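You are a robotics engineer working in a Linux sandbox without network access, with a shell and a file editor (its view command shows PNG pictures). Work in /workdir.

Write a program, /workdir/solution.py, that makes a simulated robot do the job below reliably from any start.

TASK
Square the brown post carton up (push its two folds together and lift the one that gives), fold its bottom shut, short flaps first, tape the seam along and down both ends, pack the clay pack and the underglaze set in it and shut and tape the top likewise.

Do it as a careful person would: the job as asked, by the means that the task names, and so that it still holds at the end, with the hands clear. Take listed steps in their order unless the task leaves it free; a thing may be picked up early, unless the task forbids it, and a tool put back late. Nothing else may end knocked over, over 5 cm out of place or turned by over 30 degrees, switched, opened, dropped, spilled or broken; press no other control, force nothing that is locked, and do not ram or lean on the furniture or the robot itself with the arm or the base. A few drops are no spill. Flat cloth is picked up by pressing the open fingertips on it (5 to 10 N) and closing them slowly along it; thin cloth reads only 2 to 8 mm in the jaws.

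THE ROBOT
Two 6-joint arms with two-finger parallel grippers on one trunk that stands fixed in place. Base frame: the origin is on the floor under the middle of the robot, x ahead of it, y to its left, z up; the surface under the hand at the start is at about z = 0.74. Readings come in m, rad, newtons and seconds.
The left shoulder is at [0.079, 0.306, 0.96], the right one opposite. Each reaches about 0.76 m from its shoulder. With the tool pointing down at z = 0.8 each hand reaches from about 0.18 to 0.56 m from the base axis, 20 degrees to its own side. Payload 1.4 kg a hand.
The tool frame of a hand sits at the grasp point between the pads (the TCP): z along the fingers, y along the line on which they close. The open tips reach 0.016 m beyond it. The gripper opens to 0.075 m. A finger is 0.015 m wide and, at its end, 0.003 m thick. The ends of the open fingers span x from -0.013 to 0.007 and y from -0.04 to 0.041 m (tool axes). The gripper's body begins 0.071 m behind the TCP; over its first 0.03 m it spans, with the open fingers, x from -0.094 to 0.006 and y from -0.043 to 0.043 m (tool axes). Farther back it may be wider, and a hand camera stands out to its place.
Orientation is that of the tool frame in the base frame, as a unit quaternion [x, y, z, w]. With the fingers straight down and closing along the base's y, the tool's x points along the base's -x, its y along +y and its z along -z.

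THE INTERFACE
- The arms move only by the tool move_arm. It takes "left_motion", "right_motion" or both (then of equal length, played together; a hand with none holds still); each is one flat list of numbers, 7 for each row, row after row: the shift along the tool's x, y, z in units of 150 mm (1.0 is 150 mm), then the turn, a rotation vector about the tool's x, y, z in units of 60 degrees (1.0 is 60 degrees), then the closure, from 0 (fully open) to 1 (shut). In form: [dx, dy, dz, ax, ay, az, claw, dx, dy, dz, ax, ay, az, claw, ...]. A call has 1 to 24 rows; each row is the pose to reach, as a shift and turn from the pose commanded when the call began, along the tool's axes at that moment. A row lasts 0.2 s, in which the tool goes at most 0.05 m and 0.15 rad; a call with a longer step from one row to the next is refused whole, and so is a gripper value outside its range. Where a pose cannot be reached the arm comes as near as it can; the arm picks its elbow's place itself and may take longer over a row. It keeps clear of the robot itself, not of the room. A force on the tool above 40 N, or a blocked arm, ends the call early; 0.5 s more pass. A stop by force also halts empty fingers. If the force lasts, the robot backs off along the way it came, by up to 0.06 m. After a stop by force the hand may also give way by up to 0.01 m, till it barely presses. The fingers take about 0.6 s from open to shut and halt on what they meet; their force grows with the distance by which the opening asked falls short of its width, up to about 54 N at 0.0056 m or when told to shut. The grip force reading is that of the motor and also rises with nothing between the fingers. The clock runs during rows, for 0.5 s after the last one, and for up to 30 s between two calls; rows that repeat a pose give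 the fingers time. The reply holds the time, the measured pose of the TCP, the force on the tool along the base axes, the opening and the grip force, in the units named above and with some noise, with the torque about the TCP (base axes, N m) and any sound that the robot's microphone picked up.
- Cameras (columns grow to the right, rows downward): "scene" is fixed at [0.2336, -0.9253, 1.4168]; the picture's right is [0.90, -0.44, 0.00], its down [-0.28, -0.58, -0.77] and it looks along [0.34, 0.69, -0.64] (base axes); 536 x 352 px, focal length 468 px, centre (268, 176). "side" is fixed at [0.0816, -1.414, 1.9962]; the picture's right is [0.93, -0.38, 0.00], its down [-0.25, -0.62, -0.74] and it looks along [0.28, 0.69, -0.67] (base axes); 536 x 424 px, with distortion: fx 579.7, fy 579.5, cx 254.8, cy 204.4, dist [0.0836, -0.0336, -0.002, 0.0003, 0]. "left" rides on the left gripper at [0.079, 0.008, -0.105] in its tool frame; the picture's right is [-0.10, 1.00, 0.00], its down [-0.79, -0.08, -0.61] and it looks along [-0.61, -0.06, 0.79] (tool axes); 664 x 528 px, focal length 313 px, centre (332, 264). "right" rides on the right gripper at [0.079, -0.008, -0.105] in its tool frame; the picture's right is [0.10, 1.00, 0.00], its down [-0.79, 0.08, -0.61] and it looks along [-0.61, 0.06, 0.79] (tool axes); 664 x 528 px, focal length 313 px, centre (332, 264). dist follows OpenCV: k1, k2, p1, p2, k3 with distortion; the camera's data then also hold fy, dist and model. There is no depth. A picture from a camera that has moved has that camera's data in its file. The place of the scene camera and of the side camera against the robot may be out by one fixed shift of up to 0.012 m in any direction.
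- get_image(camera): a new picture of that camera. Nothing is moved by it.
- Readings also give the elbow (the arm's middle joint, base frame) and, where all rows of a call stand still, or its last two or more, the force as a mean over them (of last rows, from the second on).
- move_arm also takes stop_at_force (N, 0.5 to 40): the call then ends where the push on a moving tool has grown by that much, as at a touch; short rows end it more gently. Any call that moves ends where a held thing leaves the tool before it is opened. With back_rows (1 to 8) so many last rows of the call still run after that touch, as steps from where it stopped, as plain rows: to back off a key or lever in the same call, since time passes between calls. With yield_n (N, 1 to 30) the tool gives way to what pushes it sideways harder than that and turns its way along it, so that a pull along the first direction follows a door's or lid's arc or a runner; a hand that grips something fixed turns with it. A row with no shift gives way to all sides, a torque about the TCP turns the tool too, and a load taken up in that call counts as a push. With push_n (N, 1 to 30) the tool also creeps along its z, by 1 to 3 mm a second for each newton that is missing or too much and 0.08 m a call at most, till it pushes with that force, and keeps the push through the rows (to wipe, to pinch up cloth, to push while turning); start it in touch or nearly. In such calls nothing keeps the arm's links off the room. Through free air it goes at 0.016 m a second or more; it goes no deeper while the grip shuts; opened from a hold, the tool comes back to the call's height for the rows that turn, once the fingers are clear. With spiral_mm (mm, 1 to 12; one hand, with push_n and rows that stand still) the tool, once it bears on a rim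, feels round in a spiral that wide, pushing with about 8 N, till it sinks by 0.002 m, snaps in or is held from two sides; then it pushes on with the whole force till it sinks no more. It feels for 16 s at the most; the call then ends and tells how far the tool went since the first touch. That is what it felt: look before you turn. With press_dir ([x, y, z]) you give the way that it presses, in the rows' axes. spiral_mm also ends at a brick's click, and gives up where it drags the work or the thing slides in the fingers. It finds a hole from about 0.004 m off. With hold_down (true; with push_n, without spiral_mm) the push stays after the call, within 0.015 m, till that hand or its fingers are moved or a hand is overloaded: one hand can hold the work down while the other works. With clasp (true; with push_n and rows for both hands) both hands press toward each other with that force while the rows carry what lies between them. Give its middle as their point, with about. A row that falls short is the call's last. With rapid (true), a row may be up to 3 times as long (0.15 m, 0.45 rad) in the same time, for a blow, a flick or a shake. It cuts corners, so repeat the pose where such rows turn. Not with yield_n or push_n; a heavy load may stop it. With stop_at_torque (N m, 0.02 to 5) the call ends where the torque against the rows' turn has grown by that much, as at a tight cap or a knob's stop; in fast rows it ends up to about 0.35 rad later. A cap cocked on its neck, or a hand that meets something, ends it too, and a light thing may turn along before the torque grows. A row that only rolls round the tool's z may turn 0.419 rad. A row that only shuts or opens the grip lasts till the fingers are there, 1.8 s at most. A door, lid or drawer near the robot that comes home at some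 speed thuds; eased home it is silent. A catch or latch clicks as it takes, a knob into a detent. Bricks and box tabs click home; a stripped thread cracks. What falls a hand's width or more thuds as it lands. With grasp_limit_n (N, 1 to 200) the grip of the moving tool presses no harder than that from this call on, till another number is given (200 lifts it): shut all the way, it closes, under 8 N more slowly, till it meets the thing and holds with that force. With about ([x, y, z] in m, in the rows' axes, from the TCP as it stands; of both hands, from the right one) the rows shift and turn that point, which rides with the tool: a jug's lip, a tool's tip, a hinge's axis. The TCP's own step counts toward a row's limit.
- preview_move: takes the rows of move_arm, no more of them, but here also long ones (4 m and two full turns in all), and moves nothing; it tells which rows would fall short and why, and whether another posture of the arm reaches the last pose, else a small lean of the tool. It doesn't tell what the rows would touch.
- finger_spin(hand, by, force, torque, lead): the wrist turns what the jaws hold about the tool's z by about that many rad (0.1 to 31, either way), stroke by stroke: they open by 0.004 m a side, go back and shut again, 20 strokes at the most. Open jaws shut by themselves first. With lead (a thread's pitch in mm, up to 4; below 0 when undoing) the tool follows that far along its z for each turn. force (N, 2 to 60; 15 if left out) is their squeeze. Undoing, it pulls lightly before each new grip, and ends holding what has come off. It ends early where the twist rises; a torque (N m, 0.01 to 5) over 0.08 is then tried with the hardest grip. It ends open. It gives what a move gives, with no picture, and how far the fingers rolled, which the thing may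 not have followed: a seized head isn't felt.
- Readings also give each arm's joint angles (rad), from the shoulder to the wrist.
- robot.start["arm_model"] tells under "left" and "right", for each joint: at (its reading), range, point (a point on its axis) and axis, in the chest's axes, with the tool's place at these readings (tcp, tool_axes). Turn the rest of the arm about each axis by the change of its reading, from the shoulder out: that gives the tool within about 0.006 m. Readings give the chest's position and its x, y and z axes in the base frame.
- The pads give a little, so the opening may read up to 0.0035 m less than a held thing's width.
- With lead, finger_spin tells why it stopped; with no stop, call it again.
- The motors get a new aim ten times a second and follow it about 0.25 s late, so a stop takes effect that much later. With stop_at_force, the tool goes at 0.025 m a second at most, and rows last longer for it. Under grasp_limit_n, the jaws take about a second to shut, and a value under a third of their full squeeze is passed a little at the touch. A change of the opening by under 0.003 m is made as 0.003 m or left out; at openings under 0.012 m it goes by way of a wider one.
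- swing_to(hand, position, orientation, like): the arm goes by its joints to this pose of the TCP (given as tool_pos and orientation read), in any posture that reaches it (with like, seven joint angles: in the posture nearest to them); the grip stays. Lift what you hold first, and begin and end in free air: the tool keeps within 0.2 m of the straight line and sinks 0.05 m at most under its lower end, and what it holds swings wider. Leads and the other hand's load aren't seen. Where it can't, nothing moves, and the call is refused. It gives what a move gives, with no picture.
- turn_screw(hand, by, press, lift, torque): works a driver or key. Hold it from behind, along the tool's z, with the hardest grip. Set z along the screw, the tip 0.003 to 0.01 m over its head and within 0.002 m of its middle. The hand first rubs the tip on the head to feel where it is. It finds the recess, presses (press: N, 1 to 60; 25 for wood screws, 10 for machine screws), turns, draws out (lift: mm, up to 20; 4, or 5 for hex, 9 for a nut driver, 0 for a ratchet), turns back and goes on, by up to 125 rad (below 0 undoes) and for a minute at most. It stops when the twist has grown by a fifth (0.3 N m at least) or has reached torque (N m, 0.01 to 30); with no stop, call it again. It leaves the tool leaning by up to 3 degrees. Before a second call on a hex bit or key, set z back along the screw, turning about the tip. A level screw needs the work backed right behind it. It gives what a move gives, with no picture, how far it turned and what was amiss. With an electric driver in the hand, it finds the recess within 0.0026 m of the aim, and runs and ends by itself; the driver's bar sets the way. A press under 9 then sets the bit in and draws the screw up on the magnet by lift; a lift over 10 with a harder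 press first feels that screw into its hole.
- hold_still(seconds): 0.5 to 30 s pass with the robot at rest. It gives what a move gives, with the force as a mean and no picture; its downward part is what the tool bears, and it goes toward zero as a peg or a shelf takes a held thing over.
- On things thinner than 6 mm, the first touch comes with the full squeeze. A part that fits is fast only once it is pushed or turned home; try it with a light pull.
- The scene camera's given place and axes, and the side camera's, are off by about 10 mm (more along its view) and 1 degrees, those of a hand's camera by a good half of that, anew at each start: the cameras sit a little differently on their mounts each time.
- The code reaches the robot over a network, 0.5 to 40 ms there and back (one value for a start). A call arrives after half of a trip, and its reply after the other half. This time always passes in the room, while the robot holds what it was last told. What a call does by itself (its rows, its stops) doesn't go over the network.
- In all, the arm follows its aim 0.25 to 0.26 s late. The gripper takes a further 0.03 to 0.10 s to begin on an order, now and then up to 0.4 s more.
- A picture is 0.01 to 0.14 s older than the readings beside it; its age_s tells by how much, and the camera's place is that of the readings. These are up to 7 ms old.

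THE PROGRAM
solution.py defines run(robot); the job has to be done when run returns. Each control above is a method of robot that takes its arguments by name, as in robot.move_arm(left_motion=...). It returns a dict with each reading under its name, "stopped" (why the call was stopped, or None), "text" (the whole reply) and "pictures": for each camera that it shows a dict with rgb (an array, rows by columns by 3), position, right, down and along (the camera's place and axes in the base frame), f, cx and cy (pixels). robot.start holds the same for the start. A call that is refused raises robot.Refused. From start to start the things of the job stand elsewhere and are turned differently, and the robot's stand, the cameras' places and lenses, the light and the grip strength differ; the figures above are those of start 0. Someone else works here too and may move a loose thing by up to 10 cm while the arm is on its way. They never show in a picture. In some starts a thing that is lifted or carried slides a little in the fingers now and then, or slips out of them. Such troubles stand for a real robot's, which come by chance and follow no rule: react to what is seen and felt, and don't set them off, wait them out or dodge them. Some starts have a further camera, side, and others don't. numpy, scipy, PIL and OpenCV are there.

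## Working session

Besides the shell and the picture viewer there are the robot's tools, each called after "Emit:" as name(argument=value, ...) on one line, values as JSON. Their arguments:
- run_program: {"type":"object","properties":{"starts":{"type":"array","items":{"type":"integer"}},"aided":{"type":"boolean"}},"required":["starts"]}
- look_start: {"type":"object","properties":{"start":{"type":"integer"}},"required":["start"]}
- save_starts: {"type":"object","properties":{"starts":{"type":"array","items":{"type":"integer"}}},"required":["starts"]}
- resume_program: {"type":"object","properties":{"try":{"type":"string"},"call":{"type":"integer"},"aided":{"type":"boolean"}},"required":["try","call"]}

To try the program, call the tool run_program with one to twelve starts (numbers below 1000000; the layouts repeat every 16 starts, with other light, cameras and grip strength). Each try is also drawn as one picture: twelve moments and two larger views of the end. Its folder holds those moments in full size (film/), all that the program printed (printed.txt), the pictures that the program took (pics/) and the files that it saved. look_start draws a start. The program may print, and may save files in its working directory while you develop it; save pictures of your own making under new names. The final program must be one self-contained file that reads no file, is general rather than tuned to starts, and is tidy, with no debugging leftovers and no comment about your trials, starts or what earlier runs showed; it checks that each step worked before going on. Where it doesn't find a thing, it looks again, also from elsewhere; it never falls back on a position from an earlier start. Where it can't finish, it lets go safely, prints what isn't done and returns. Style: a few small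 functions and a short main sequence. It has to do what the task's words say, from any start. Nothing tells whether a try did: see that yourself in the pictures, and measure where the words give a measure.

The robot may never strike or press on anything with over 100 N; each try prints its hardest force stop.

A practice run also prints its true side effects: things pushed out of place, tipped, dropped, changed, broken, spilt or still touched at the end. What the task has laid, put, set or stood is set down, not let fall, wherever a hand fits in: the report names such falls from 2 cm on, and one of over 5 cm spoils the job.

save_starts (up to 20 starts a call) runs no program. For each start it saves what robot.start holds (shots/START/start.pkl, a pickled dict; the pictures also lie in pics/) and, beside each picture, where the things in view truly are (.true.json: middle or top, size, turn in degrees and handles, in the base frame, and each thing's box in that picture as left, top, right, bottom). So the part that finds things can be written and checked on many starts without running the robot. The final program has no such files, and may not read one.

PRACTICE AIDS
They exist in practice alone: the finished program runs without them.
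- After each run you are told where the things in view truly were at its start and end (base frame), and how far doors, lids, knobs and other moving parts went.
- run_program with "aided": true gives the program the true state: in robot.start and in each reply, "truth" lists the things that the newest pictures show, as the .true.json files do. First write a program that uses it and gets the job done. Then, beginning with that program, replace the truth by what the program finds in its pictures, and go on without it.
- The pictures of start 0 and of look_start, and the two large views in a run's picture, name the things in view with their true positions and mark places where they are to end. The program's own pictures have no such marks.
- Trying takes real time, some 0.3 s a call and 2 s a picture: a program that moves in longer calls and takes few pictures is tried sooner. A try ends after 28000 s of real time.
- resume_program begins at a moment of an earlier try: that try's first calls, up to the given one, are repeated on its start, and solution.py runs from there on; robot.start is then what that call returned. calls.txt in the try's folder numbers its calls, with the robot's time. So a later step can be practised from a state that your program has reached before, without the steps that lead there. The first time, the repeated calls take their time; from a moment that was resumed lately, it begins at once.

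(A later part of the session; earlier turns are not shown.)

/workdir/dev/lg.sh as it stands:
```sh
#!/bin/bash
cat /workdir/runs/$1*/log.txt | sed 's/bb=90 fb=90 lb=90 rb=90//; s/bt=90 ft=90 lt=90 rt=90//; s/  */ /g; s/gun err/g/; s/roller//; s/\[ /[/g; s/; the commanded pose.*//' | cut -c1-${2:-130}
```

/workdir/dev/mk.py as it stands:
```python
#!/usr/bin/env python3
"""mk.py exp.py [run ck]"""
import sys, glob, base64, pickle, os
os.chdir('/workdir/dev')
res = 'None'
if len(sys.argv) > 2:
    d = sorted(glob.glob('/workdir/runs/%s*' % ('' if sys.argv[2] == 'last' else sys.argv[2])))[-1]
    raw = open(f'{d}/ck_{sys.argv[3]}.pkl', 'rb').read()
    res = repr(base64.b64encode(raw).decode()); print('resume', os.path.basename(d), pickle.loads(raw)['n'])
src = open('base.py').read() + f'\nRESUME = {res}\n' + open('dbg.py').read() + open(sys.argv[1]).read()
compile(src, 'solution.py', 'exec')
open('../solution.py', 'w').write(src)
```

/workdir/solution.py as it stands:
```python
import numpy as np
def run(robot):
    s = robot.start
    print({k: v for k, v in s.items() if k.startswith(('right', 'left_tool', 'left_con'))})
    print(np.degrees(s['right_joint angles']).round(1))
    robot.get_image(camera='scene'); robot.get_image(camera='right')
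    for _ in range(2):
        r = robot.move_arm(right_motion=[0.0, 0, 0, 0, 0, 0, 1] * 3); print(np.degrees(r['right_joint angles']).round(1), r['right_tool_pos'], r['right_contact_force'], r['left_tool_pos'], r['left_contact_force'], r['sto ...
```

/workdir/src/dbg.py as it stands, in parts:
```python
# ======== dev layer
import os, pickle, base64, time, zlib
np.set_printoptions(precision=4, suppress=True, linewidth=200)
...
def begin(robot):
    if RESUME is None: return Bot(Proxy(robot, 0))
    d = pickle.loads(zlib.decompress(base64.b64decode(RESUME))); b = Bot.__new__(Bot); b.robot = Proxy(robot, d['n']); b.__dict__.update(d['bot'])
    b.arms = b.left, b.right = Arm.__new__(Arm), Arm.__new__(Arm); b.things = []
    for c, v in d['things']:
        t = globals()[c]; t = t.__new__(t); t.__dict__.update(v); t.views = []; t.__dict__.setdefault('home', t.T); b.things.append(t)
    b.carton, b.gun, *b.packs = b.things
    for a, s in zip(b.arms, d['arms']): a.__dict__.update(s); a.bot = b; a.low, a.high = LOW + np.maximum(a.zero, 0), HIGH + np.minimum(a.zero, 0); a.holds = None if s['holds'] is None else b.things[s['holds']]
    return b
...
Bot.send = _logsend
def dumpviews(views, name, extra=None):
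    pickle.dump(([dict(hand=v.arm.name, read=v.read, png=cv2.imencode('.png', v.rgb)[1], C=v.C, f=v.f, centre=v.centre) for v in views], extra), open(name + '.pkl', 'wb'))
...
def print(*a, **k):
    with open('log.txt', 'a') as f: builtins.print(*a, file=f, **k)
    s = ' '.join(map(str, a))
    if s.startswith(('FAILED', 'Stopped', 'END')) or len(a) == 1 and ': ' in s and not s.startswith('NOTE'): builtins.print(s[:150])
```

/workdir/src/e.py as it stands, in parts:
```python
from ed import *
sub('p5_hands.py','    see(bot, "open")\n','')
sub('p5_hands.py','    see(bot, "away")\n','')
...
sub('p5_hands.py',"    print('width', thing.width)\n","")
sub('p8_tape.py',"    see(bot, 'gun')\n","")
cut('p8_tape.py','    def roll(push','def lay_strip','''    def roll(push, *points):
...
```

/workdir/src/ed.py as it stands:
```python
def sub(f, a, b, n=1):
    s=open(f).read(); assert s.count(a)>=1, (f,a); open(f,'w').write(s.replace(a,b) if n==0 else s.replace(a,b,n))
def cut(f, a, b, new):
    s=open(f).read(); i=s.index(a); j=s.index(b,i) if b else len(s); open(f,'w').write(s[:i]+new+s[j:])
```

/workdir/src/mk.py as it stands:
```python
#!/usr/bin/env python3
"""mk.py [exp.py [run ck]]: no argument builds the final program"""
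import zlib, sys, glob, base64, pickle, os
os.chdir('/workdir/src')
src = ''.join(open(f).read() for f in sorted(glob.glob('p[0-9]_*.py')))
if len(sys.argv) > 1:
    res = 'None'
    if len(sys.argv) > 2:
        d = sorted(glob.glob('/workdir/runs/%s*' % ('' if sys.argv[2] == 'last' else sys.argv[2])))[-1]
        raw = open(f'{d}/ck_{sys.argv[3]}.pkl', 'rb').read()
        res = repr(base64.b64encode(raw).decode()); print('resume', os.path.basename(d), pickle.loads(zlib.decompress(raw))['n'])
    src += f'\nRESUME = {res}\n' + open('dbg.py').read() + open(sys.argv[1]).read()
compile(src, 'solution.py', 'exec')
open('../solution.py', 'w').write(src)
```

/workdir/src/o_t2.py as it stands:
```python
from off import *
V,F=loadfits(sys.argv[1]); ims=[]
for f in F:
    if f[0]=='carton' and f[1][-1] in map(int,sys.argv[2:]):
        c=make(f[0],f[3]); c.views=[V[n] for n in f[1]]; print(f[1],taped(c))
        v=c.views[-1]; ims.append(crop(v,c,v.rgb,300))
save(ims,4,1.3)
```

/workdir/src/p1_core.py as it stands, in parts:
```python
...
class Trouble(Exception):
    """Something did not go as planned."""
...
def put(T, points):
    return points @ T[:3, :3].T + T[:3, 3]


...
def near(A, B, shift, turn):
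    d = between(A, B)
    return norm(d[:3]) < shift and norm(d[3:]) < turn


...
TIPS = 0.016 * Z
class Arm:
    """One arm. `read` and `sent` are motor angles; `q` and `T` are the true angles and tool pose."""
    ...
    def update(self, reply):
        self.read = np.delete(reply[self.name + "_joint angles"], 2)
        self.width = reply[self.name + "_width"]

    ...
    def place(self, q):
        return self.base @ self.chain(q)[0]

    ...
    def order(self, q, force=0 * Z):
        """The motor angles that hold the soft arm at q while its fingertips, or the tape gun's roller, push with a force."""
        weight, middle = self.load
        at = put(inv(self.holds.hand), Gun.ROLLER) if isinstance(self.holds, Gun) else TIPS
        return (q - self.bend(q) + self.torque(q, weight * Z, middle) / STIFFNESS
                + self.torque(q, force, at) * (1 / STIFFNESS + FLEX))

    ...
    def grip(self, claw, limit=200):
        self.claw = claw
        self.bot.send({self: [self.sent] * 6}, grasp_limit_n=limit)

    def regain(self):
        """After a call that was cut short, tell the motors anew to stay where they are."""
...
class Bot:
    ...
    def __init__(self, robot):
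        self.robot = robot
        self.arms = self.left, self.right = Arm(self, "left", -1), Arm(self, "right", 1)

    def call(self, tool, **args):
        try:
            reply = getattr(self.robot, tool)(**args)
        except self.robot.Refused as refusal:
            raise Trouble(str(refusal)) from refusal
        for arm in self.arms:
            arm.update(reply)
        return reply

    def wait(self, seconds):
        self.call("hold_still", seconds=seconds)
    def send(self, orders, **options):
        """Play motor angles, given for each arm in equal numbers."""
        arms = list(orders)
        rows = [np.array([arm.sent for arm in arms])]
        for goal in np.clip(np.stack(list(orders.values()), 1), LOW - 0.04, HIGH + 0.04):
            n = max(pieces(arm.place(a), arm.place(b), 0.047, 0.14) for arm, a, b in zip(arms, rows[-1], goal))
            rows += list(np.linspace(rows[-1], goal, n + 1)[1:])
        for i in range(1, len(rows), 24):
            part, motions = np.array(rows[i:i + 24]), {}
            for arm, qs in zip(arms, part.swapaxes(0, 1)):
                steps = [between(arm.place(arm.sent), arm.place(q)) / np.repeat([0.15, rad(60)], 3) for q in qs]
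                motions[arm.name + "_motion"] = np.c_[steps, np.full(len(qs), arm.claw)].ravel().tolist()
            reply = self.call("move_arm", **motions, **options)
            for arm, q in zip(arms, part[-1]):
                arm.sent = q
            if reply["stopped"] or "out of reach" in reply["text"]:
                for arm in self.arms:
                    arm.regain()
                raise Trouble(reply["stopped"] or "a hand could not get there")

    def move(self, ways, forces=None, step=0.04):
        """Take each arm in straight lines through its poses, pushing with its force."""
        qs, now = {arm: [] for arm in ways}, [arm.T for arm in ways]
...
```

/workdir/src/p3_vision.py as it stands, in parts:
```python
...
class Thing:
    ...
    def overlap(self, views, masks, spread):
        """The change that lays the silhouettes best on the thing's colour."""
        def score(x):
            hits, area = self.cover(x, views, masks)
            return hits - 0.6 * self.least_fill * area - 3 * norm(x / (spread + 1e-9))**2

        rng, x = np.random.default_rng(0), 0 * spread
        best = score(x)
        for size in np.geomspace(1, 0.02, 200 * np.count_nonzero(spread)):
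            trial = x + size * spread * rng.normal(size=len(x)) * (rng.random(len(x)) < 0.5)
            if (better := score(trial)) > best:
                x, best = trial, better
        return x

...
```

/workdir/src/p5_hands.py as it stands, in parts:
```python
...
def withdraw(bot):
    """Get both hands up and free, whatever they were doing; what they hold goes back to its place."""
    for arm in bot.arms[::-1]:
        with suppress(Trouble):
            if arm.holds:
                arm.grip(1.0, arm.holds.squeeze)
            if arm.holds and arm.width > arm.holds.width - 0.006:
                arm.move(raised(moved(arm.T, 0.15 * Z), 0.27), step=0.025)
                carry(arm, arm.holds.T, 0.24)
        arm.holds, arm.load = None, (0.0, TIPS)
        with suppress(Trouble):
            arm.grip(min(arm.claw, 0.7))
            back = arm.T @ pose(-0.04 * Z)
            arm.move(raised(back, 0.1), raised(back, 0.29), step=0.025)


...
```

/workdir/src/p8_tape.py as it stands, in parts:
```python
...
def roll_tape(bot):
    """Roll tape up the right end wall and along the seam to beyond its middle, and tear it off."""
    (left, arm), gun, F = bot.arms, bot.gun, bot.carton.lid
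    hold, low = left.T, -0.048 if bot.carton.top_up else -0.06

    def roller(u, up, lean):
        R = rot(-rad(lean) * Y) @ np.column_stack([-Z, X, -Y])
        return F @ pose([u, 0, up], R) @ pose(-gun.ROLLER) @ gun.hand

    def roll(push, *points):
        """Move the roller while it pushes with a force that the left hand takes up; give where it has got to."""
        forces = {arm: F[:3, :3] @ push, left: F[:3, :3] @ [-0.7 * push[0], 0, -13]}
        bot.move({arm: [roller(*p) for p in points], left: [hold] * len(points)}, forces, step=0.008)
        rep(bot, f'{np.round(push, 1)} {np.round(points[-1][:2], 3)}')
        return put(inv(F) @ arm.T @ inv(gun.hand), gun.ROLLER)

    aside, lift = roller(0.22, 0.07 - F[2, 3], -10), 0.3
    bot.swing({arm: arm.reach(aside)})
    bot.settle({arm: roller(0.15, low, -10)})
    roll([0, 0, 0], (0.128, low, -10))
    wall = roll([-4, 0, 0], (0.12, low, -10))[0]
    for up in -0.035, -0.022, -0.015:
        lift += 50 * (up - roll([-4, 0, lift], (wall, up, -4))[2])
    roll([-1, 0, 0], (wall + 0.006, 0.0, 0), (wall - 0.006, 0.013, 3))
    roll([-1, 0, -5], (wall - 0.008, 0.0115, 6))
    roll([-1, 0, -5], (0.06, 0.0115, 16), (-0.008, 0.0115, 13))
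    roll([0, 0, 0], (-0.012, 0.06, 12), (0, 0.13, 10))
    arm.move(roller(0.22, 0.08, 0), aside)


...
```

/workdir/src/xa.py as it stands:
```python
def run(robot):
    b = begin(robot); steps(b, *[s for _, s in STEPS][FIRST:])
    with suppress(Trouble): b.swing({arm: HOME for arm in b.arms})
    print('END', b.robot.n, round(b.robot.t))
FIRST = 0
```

Emit:
resume_program(try="076_start7", call=696)

```text
start 7: the program ran to its end; ended at 1086 s after 4 calls; force stops 0; side effects: post gun is still touched; picture: runs/082_start7/film.png
truly, at the start (base frame, m): brown post carton middle [0.432, -0.096, 0.742], turned -58.0 degrees; clay pack middle [0.42, 0.115, 0.757], turned 57.0 degrees; brown post carton inside top [0.394, -0.119, 0.818], turned -58.0 degrees; underglaze set middle [0.615, 0.062, 0.758], turned 113.0 degrees; brown post carton front bottom flap middle [0.356, -0.142, 0.742], turned to 0.0 degrees (shut 90.0, open 0.0); brown post carton left bottom flap middle [0.341, -0.11, 0.748], turned to 0.0 degrees (shut 90.0, open 0.0); brown post carton back bottom flap middle [0.435, -0.27, 0.751], turned to 0.0 degrees (shut 90.0, open 0.0); brown post carton left wall middle [0.414, -0.066, 0.748], turned to 2.0 degrees (shut 90.0, open 0.0); brown post carton back wall middle [0.511, -0.223, 0.751], turned to 178.0 degrees (shut 90.0, open 0.0); brown post carton front top flap middle [0.508, -0.049, 0.742], turned to 0.0 degrees (shut 90.0, open 0.0); brown post carton left top flap middle [0.486, -0.021, 0.748], turned to 0.0 degrees (shut 90.0, open 0.0); brown post carton back top flap middle [0.586, -0.177, 0.751], turned to 0.0 degrees (shut 90.0, open 0.0); red tape gun middle [0.508, -0.523, 0.769], turned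 10.0 degrees
truly, at the end (base frame, m): brown post carton middle [0.537, -0.017, 0.792], turned -98.0 degrees; clay pack middle [0.501, 0.001, 0.764], turned -98.0 degrees; brown post carton inside top [0.461, -0.007, 0.748], turned -98.0 degrees; underglaze set middle [0.434, 0.008, 0.765], turned -98.0 degrees; brown post carton left top flap middle [0.471, 0.066, 0.839], turned to 90.0 degrees (shut 90.0, open 0.0); brown post carton left wall middle [0.476, 0.103, 0.792], turned to 89.6 degrees (shut 90.0, open 0.0); brown post carton back top flap middle [0.422, -0.003, 0.843], turned to 90.3 degrees (shut 90.0, open 0.0); brown post carton front top flap middle [0.499, -0.012, 0.843], turned to 90.3 degrees (shut 90.0, open 0.0); red tape gun middle [0.419, -0.196, 0.947], turned 169.0 degrees; brown post carton left bottom flap middle [0.471, 0.066, 0.745], turned to 89.7 degrees (shut 90.0, open 0.0); brown post carton back wall middle [0.384, 0.002, 0.792], turned to 90.4 degrees (shut 90.0, open 0.0); brown post carton back bottom flap middle [0.422, -0.003, 0.742], turned to 90.0 degrees (shut 90.0, open 0.0); brown post carton front bottom flap middle [0.499, -0.012, 0.742], turned to 90.0 degrees (shut 90.0, open 0.0); mould leaflet middle [0.811, 0.135, 0.873], turned 90.0 degrees
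truly, parts that move: brown post carton front bottom flap turns from 90 (shut) to 0 (open) degrees: 0 at the start, -0.3 to 90.3 on the way, 90 at the end; brown post carton left bottom flap turns from 90 (shut) to 0 (open) degrees: 0 at the start, -0.3 to 142.9 on the way, 89.7 at the end; brown post carton back bottom flap turns from 90 (shut) to 0 (open) degrees: 0 at the start, -9.9 to 90.3 on the way, 90 at the end; brown post carton left wall turns from 90 (shut) to 0 (open) degrees: 2 at the start, 2 to 133.9 on the way, 89.6 at the end; brown post carton back wall turns from 90 (shut) to 0 (open) degrees: 178 at the start, 46.1 to 178 on the way, 90.4 at the end; brown post carton front top flap turns from 90 (shut) to 0 (open) degrees: 0 at the start, -3.8 to 90.3 on the way, 90.3 at the end; brown post carton left top flap turns from 90 (shut) to 0 (open) degrees: 0 at the start, 0 to 136.3 on the way, 90 at the end; brown post carton back top flap turns from 90 (shut) to 0 (open) degrees: 0 at the start, -9.4 to 90.3 on the way, 90.3 at the end
{'left_tool_pos': [0.4629, 0.0522, 0.8614], 'left_contact_force': [0.4, -0.7, 0.0], 'right_tool_pos': [0.4285, -0.181, 1.0231], 'right_orientation': [0.045, 0.832, -0.039, 0.552], 'right_contact_force': [0.6, 0.5, -2.9], 'right_ft_torque': [0.05, -0.06, -0.04], 'right_width': 0.0217, 'right_gripper_force': 56.1, 'right_joint angles': [0.529, -0.236, 0.0, 2.264, 0.028, 2.164, 0.271], 'right_elbow': [0.024, -0.3211, 1.217], "right joints allow a turn about the tool's z of": [1.745, -2.269]}
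[ 30.3 -13.5   0.  129.7   1.6 124.   15.5]
[ 30.3 -13.5   0.  129.7   1.3 123.1  16.5] [0.4292, -0.1772, 1.0231] [0.7, 0.5, -3.3] [0.4641, 0.0543, 0.8595] [-0.1, 0.2, 0.6] None
[ 30.3 -13.5   0.  129.7   1.3 123.1  16.5] [0.4292, -0.1772, 1.023] [-0.8, 0.0, -3.2] [0.4641, 0.0543, 0.8595] [-1.0, -0.5, -0.3] None
```

```bash
cd /workdir; dev/lg.sh 076_start1 120 | sed -n '/CK shut_flaps /,$p' | grep -v "^ true\|^\[\|heard: rip" | awk '!(/^LEAN/ && p) {print} {p=/^LEAN/}' | head -90
```

```text
CK shut_flaps 238 t 406
CK short_238 238 t 406
fit 240 tape g 1 f0.86 s0.65 [546 -561 29] y15 err [-11 3 0] y 15.0 
fit 244 tape g 1 f0.95 s0.72 [549 -563 24] y15 err [-8 1 -5] y 15.0 
fit 268 tape g 1 f0.87 s0.63 [479 -481 29] y46 err [-10 2 0] y 44.0 
held L [458 50 179] F[-1 0 14] R [280 -500 311] F[1 -2 1] lw=90 | [0.389, -0.021, 0.866] y-90 t90 
fit 283 tape g 1 f0.98 s0.69 [480 -481 25] y45 err [-9 2 -4] y 44.0 
NOTE 292 stopped in row 21 (right hand): the held thing left the tool
taping: stopped in row 21 (right hand): the held thing left the tool
fit 302 carton 1 f0.96 s0.63 [456 -10 127] y-92 err [-12 0 1] y -92.0 [90 50 89 49 89 0 0 0 0]
fit 305 carton 1 f0.97 s0.68 [455 -11 127] y-92 err [-12 -1 1] y -92.0 [90 54 89 56 89 0 0 0 0]
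CK short_305 305 t 492
found 3 tape gun [612. -285. 29.] y 158.0 up [0. 0. 1.] true [0.628, -0.283, 0.769] 158.0 0
LEAN ('right', 315) (37.5, 1.0, [0.7, -0.3, 0.13], [-1.0, 77.0, 14.0, 89.0, 90.0, 20.0])
fit 317 tape g 1 f0.94 s0.82 [604 -277 26] y159 err [-24 6 -3] y 158.0 
LEAN ('right', 317) (33.3, 0.9, [0.69, -0.29, 0.08], [-0.0, 82.0, 14.0, 85.0, 90.0, 21.0])
fit 342 tape g 1 f0.88 s0.65 [469 -492 29] y46 err [-10 2 0] y 45.0 
held L [456 58 179] F[0 0 15] R [278 -500 310] F[1 0 0] lw=89 | [0.392, -0.007, 0.866] y-92 t90 
fit 356 tape g 1 f0.98 s0.69 [470 -492 24] y45 err [-9 2 -5] y 45.0 
NOTE 366 stopped in row 24 (right hand): the held thing left the tool
taping: stopped in row 24 (right hand): the held thing left the tool
fit 376 carton 1 f0.97 s0.69 [458 1 127] y-93 err [-12 0 1] y -93.0 [90 54 89 56 89 0 0 0 0]
fit 379 carton 1 f0.97 s0.67 [457 1 127] y-93 err [-13 0 1] y -93.0 [89 54 89 56 89 0 0 0 0]
CK short_379 379 t 622
found 3 tape gun [556. -303. 29.] y 104.0 up [0. 0. 1.] true [0.572, -0.304, 0.769] 103.0 0
fit 391 tape g 1 f0.97 s0.69 [562 -301 27] y103 err [-10 3 -2] y 103.0 
fit 415 tape g 1 f0.88 s0.64 [480 -479 29] y47 err [-11 3 0] y 45.0 
held L [460 69 180] F[1 0 13] R [279 -500 309] F[2 -1 1] lw=89 | [0.393, 0.005, 0.866] y-93 t90 
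fit 430 tape g 1 f0.97 s0.70 [481 -479 29] y45 err [-10 3 0] y 45.0 
NOTE 456 heard: snap
fit 474 carton 1 f0.96 s0.65 [458 3 127] y-92 err [-12 1 1] y -92.0 [89 90 90 90 90 0 0 0 0]
CK strip0 474 t 781
fit 491 carton 1 f0.97 s0.66 [448 -15 127] y-3 err [-11 0 1] y -3.0 [89 90 90 90 90 0 0 0 0]
fit 508 carton 1 f0.97 s0.61 [446 -18 127] y83 err [-12 -1 1] y 83.0 [89 90 90 90 90 0 0 0 0]
CK short_508 508 t 826
fit 510 tape g 1 f0.86 s0.61 [476 -479 29] y47 err [-13 2 0] y 45.0 
held L [453 53 179] F[-3 1 14] R [281 -501 310] F[-1 1 -1] lw=89 | [0.534, -0.026, 0.866] y83 t90 
fit 523 tape g 1 f0.97 s0.70 [479 -479 29] y46 err [-10 2 0] y 45.0 
NOTE 547 heard: snap
fit 566 carton 1 f0.97 s0.68 [468 2 127] y94 err [-12 1 1] y 94.0 [89 90 90 90 90 0 0 0 0]
CK short_566 566 t 917
fit 568 tape g 1 f0.88 s0.62 [483 -479 29] y46 err [-12 2 0] y 45.0 
held L [460 73 179] F[-1 0 13] R [280 -501 309] F[0 1 -1] lw=89 | [0.556, 0.007, 0.866] y94 t90 
fit 583 tape g 1 f0.97 s0.69 [486 -477 27] y46 err [-9 4 -2] y 45.0 
NOTE 610 heard: snap
fit 629 carton 1 f0.97 s0.58 [467 3 127] y95 err [-13 1 1] y 95.0 [89 90 90 90 90 0 0 0 0]
CK strip0_629 629 t 1010
CK tape_seam 629 t 1010
clasp L [409 111 128] F[-2 8 -1] R [432 -115 128] F[1 -8 0] lw=89 | [0.558, 0.007, 0.866] y96 t90 
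turned L [474 93 135] F[-2 7 1] R [473 -133 134] F[-5 -7 1] lw=89 
fit 649 carton 1 f0.95 s0.74 [473 -24 78] y90 err [-12 0 0] y 90.0 [89 90 90 90 90 0 0 0 0]
fit 649 carton 1 f0.90 s0.26 [451 -33 127] y10 err [-20 -84 125] y 90.0 [89 90 90 90 90 0 0 0 0]
pinch 0.0025 L [277 231 311] F[1 0 1] R [376 -33 173] F[0 0 0] bt=-11 lw=89 | [0.479, -0.022, 0.745] y89 t3 
hung L [277 231 311] F[1 0 2] R [501 9 191] F[-1 -1 -1] lw=89 | [0.39, 0.016, 0.793] y90 t75 
down L [277 231 311] F[1 -1 0] R [528 11 156] F[4 1 0] bt=12 lw=89 | [0.4, 0.019, 0.793] y90 t89 
fit 670 carton 1 f0.97 s0.71 [452 20 54] y91 err [-13 0 2] y 91.0 [88 90 90 90 90 0 0 0 0]
fit 670 carton 1 f0.94 s0.25 [502 21 78] y91 err [114 2 -50] y 91.0 [88 90 90 90 90 0 0 0 0]
CK turn_over 670 t 1070
fit 672 clay p 1 f0.94 s0.76 [485 308 17] y92 err [-14 3 0] y 91.0 
fit 676 clay p 1 f0.99 s0.87 [487 307 15] y91 err [-12 2 -2] y 91.0 
NOTE 685 stopped in row 3 (left hand): the held thing left the tool
packing the clay pack: stopped in row 3 (left hand): the held thing left the tool
fit 695 carton 1 f0.96 s0.71 [451 22 54] y91 err [-13 2 2] y 91.0 [88 90 90 90 90 0 0 0 0]
inside 0.0
inside 0.0
found 3 clay pack [480. 307. 17.] y 91.0 up [0. 0. 1.] true [0.493, 0.305, 0.757] 91.0 0
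fit 709 clay p 1 f1.00 s0.86 [480 308 15] y91 err [-13 3 -2] y 91.0 
above L [419 7 195] F[2 -1 -2] R [278 -227 311] F[0 -1 0] lw=89 | [0.388, 0.019, 0.792] y91 t90 
in L [426 7 96] F[-2 2 -1] R [278 -227 311] F[0 -1 0] lw=89 | [0.378, 0.019, 0.792] y90 t90 
fit 734 carton 1 f0.96 s0.68 [442 20 54] y91 err [-12 0 2] y 90.0 [88 90 90 90 90 0 0 0 0]
inside 0.12307692307692308
fit 738 underg 1 f0.86 s0.85 [393 304 18] y-89 err [-13 2 0] y -90.0 
fit 742 underg 1 f0.99 s0.88 [394 305 17] y-90 err [-12 3 -1] y -90.0 
above L [472 8 196] F[3 -2 -2] R [280 -225 307] F[0 0 0] lw=89 | [0.378, 0.019, 0.792] y90 t90 
in L [468 5 99] F[-3 3 -1] R [280 -225 307] F[0 0 0] lw=89 | [0.383, 0.02, 0.792] y90 t90 
fit 768 carton 1 f0.97 s0.74 [449 19 54] y90 err [-11 -1 2] y 90.0 [88 90 90 90 90 0 0 0 0]
inside 0.23365384615384616
CK fill 770 t 1204
short 90 L [452 76 126] F[-2 3 4] R [453 -33 126] F[1 -2 2] lt=67 rt=68 lw=89 | [0.383, 0.02, 0.792] y90 t90 
short in L [452 84 46] F[-1 -2 3] R [454 -36 52] F[-1 3 3] lt=136 rt=142 lw=89 | [0.383, 0.02, 0.792] y90 t90 
fit 782 carton 1 f0.96 s0.66 [448 19 54] y90 err [-12 0 2] y 90.0 [88 90 90 90 90 0 91 0 86]
CK short_782 782 t 1242
pinch 0.0025 L [279 271 310] F[0 0 0] R [526 -61 151] F[0 0 0] lt=82 rt=87 lw=89 | [0.383, 0.019, 0.792] y90 t90 
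far L [279 271 310] F[0 0 1] R [477 -95 112] F[1 2 8] bt=77 lt=89 rt=89 lw=89 | [0.375, -0.017, 0.792] y93 t90 
near [1. 1. -4.] [2. -3. -8.] L [443 -7 109] F[-2 1 5] R [483 -101 111] F[-1 6 6] bt=77 ft=90 lt=90 rt=90 lw=89 | [0.384
fit 821 carton 1 f0.95 s0.65 [450 -24 54] y90 err [-13 -3 2] y 90.0 [88 90 90 90 90 29 91 48 86]
pinch 0.0025 L [278 230 309] F[2 -1 1] R [495 -98 135] F[2 0 2] bb=90 fb=90 lb=90 bt=48 ft=53 lt=88 rt=88 lw=89 | [0.388
far L [278 230 309] F[0 0 1] R [484 -101 112] F[2 1 6] bb=90 fb=90 lb=90 bt=78 ft=53 lt=89 rt=89 lw=89 | [0.387, -0.021,
near [1. -1. -3.] [1. -2. -8.] L [434 -25 116] F[-2 1 3] R [484 -100 112] F[1 0 6] bb=90 fb=90 lb=90 bt=78 ft=83 lt=89 r
fit 860 carton 1 f0.95 s0.70 [451 -22 54] y90 err [-12 -1 1] y 90.0 [88 90 90 90 90 55 91 48 86]
```

```bash
cd /workdir; dev/lg.sh 076_start1 120 | sed -n '/^fit 523/,/^fit 566/p' | sed 's/g None//'; cd src; python3 o_t2.py 076_start1 566 629
```

```text
fit 523 tape g 1 f0.97 s0.70 [479 -479 29] y46 err [-10 2 0] y 45.0 
[0 0 0] [0.128 -0.06 ]  [129 -6 -65] F [-3. -2. -5.] L [453 51 179] [0 0 14]  
[-4 0 0] [0.12 -0.06]  [115 -3 -63] F [-2. -6. -8.] L [452 45 180] [-2 0 13]  
[-4. 0. 0.3] [0.115 -0.035]  [108 2 -35] F [-2. -6. -8.] L [449 44 181] [2 0 13]  
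[-4. 0. 0.3] [0.115 -0.022]  [100 8 -16] F [-3. -5. -8.] L [449 45 180] [-2 0 11]  
[-4. 0. 0.] [0.115 -0.015]  [89 12 0] F [-1. -2. -4.] L [450 44 180] [2 0 12]  
[-1 0 0] [0.109 0.013]  [89 -2 12] F [-2. -2. -8.] L [452 50 180] [0 -1 13]  
[-1 0 -5] [0.107 0.012]  [111 -29 -24] F [-2. -2. -7.] L [455 50 179] [-1 0 14]  
NOTE 545 heard: rip
[-1 0 -5] [-0.008 0.012]  [87 -18 -6] F [-1. -11. -6.] L [452 51 182] [-2 2 15] g [-38. 9. -5.] lw=89 | [0.555, 0.01, 0.
NOTE 547 heard: snap
[0 0 0] [0. 0.13]  [-5 28 130] F [-1. -2. -6.] L [455 53 179] [-2 0 15]  
fit 566 carton 1 f0.97 s0.68 [468 2 127] y94 err [-12 1 1] y 94.0 [89 90 90 90 90 0 0 0 0]
[565, 566] False
[628, 629] True
(390, 780, 3)
```

View /workdir/v/a.png

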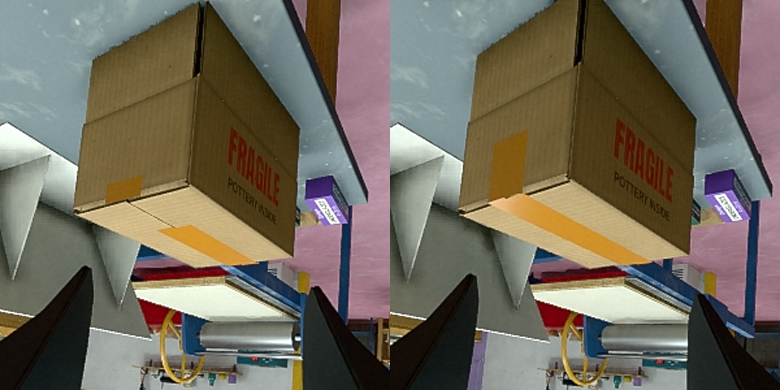

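```bash
cd /workdir/src; python3 - <<'E'
from ed import *
sub('p1_core.py', """            if reply["stopped"] or "out of reach" in reply["text"]:
                for arm in self.arms:
                    arm.regain()
                raise Trouble(reply["stopped"] or "a hand could not get there")
""", """            if reply["stopped"] or "out of reach" in reply["text"]:
                arrived = all(near(arm.place(arm.read), arm.place(arm.sent), 0.02, 0.12) for arm in self.arms)
                for arm in self.arms:
                    arm.regain()
                if not (arrived and "blocked" in reply["text"]):
                    raise Trouble(reply["stopped"] or "a hand could not get there")
""")
sub('p1_core.py', """        for arm in self.arms:
            arm.update(reply)
        return reply
""", """        for arm in self.arms:
            arm.update(reply)
        self.heard_snap |= "snap" in reply["text"]
        return reply
""")
sub('p1_core.py', """        self.robot = robot
        self.arms""", """        self.robot, self.heard_snap = robot, False
        self.arms""")
sub('p5_hands.py', """            arm.grip(min(arm.claw, 0.7))
            back""", """            arm.grip(min(arm.claw, 0.7))
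        with suppress(Trouble):
            back""")
sub('p8_tape.py', """        forces = {arm: F[:3, :3] @ push, left""", """        if bot.heard_snap:
            raise Trouble("the tape tore too early")
        forces = {arm: F[:3, :3] @ push, left""")
sub('p8_tape.py', """    aside, lift = roller(0.22, 0.07 - F[2, 3], -10), 0.3
""", """    aside, lift, bot.heard_snap = roller(0.22, 0.07 - F[2, 3], -10), 0.3, False
""")
sub('p3_vision.py', """            trial = x + size * spread * rng.normal(size=len(x)) * (rng.random(len(x)) < 0.5)
""", """            trial = np.clip(x + size * spread * rng.normal(size=len(x)) * (rng.random(len(x)) < 0.5), -2.5 * spread, 2.5 * spread)
""")
sub('dbg.py', "def dumpviews", """_short = Arm.short_of
def _logshort(s, T):
    d = _short(s, T)
    if d > 0.006 and sys._getframe(1).f_code.co_name != 'settle': print('SHORT', s.name, s.bot.robot.n, ((put(T, TIPS) - put(s.T, TIPS)) * 1000).round(), 'F', np.round(s.bot.robot.last[s.name + '_contact_force']), np.degrees(s.q).round(), np.degrees(s.sent - s.order(s.q)).round(1))
    return d
Arm.short_of = _logshort
def dumpviews""")
sub('dbg.py', "import os, pickle,", "import sys, os, pickle,")
sub('dbg.py', "b.__dict__.update(d['bot'])", "b.heard_snap = False; b.__dict__.update(d['bot'])")
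E
grep -h -B1 "heard:.*snap" ../runs/07[0-6]*/log.txt | grep -v "snap\|^--" | cut -c1-32 | sed 's/  */ /g' | cut -d']' -f1,2 | sort | uniq -c;  grep -h "heard" ../runs/07[0-6]*/log.txt | sed 's/NOTE [0-9]* //; s/rip, //g' | sort | uniq -c
```

```text
     33 [-1 0 -5] [-0.008 0.012
      1 [-4. 0. 0.5] [ 0.12 -0.022
    142 heard: rip
     34 heard: snap
```

```bash
cd /workdir/src; python3 mk.py xa.py; LAY=5 python3 smoke.py 2>&1 | tail -2; cp -r /workdir/src /workdir/dev/src_0210
```

```text
END 542 973
smoke ok 973
```

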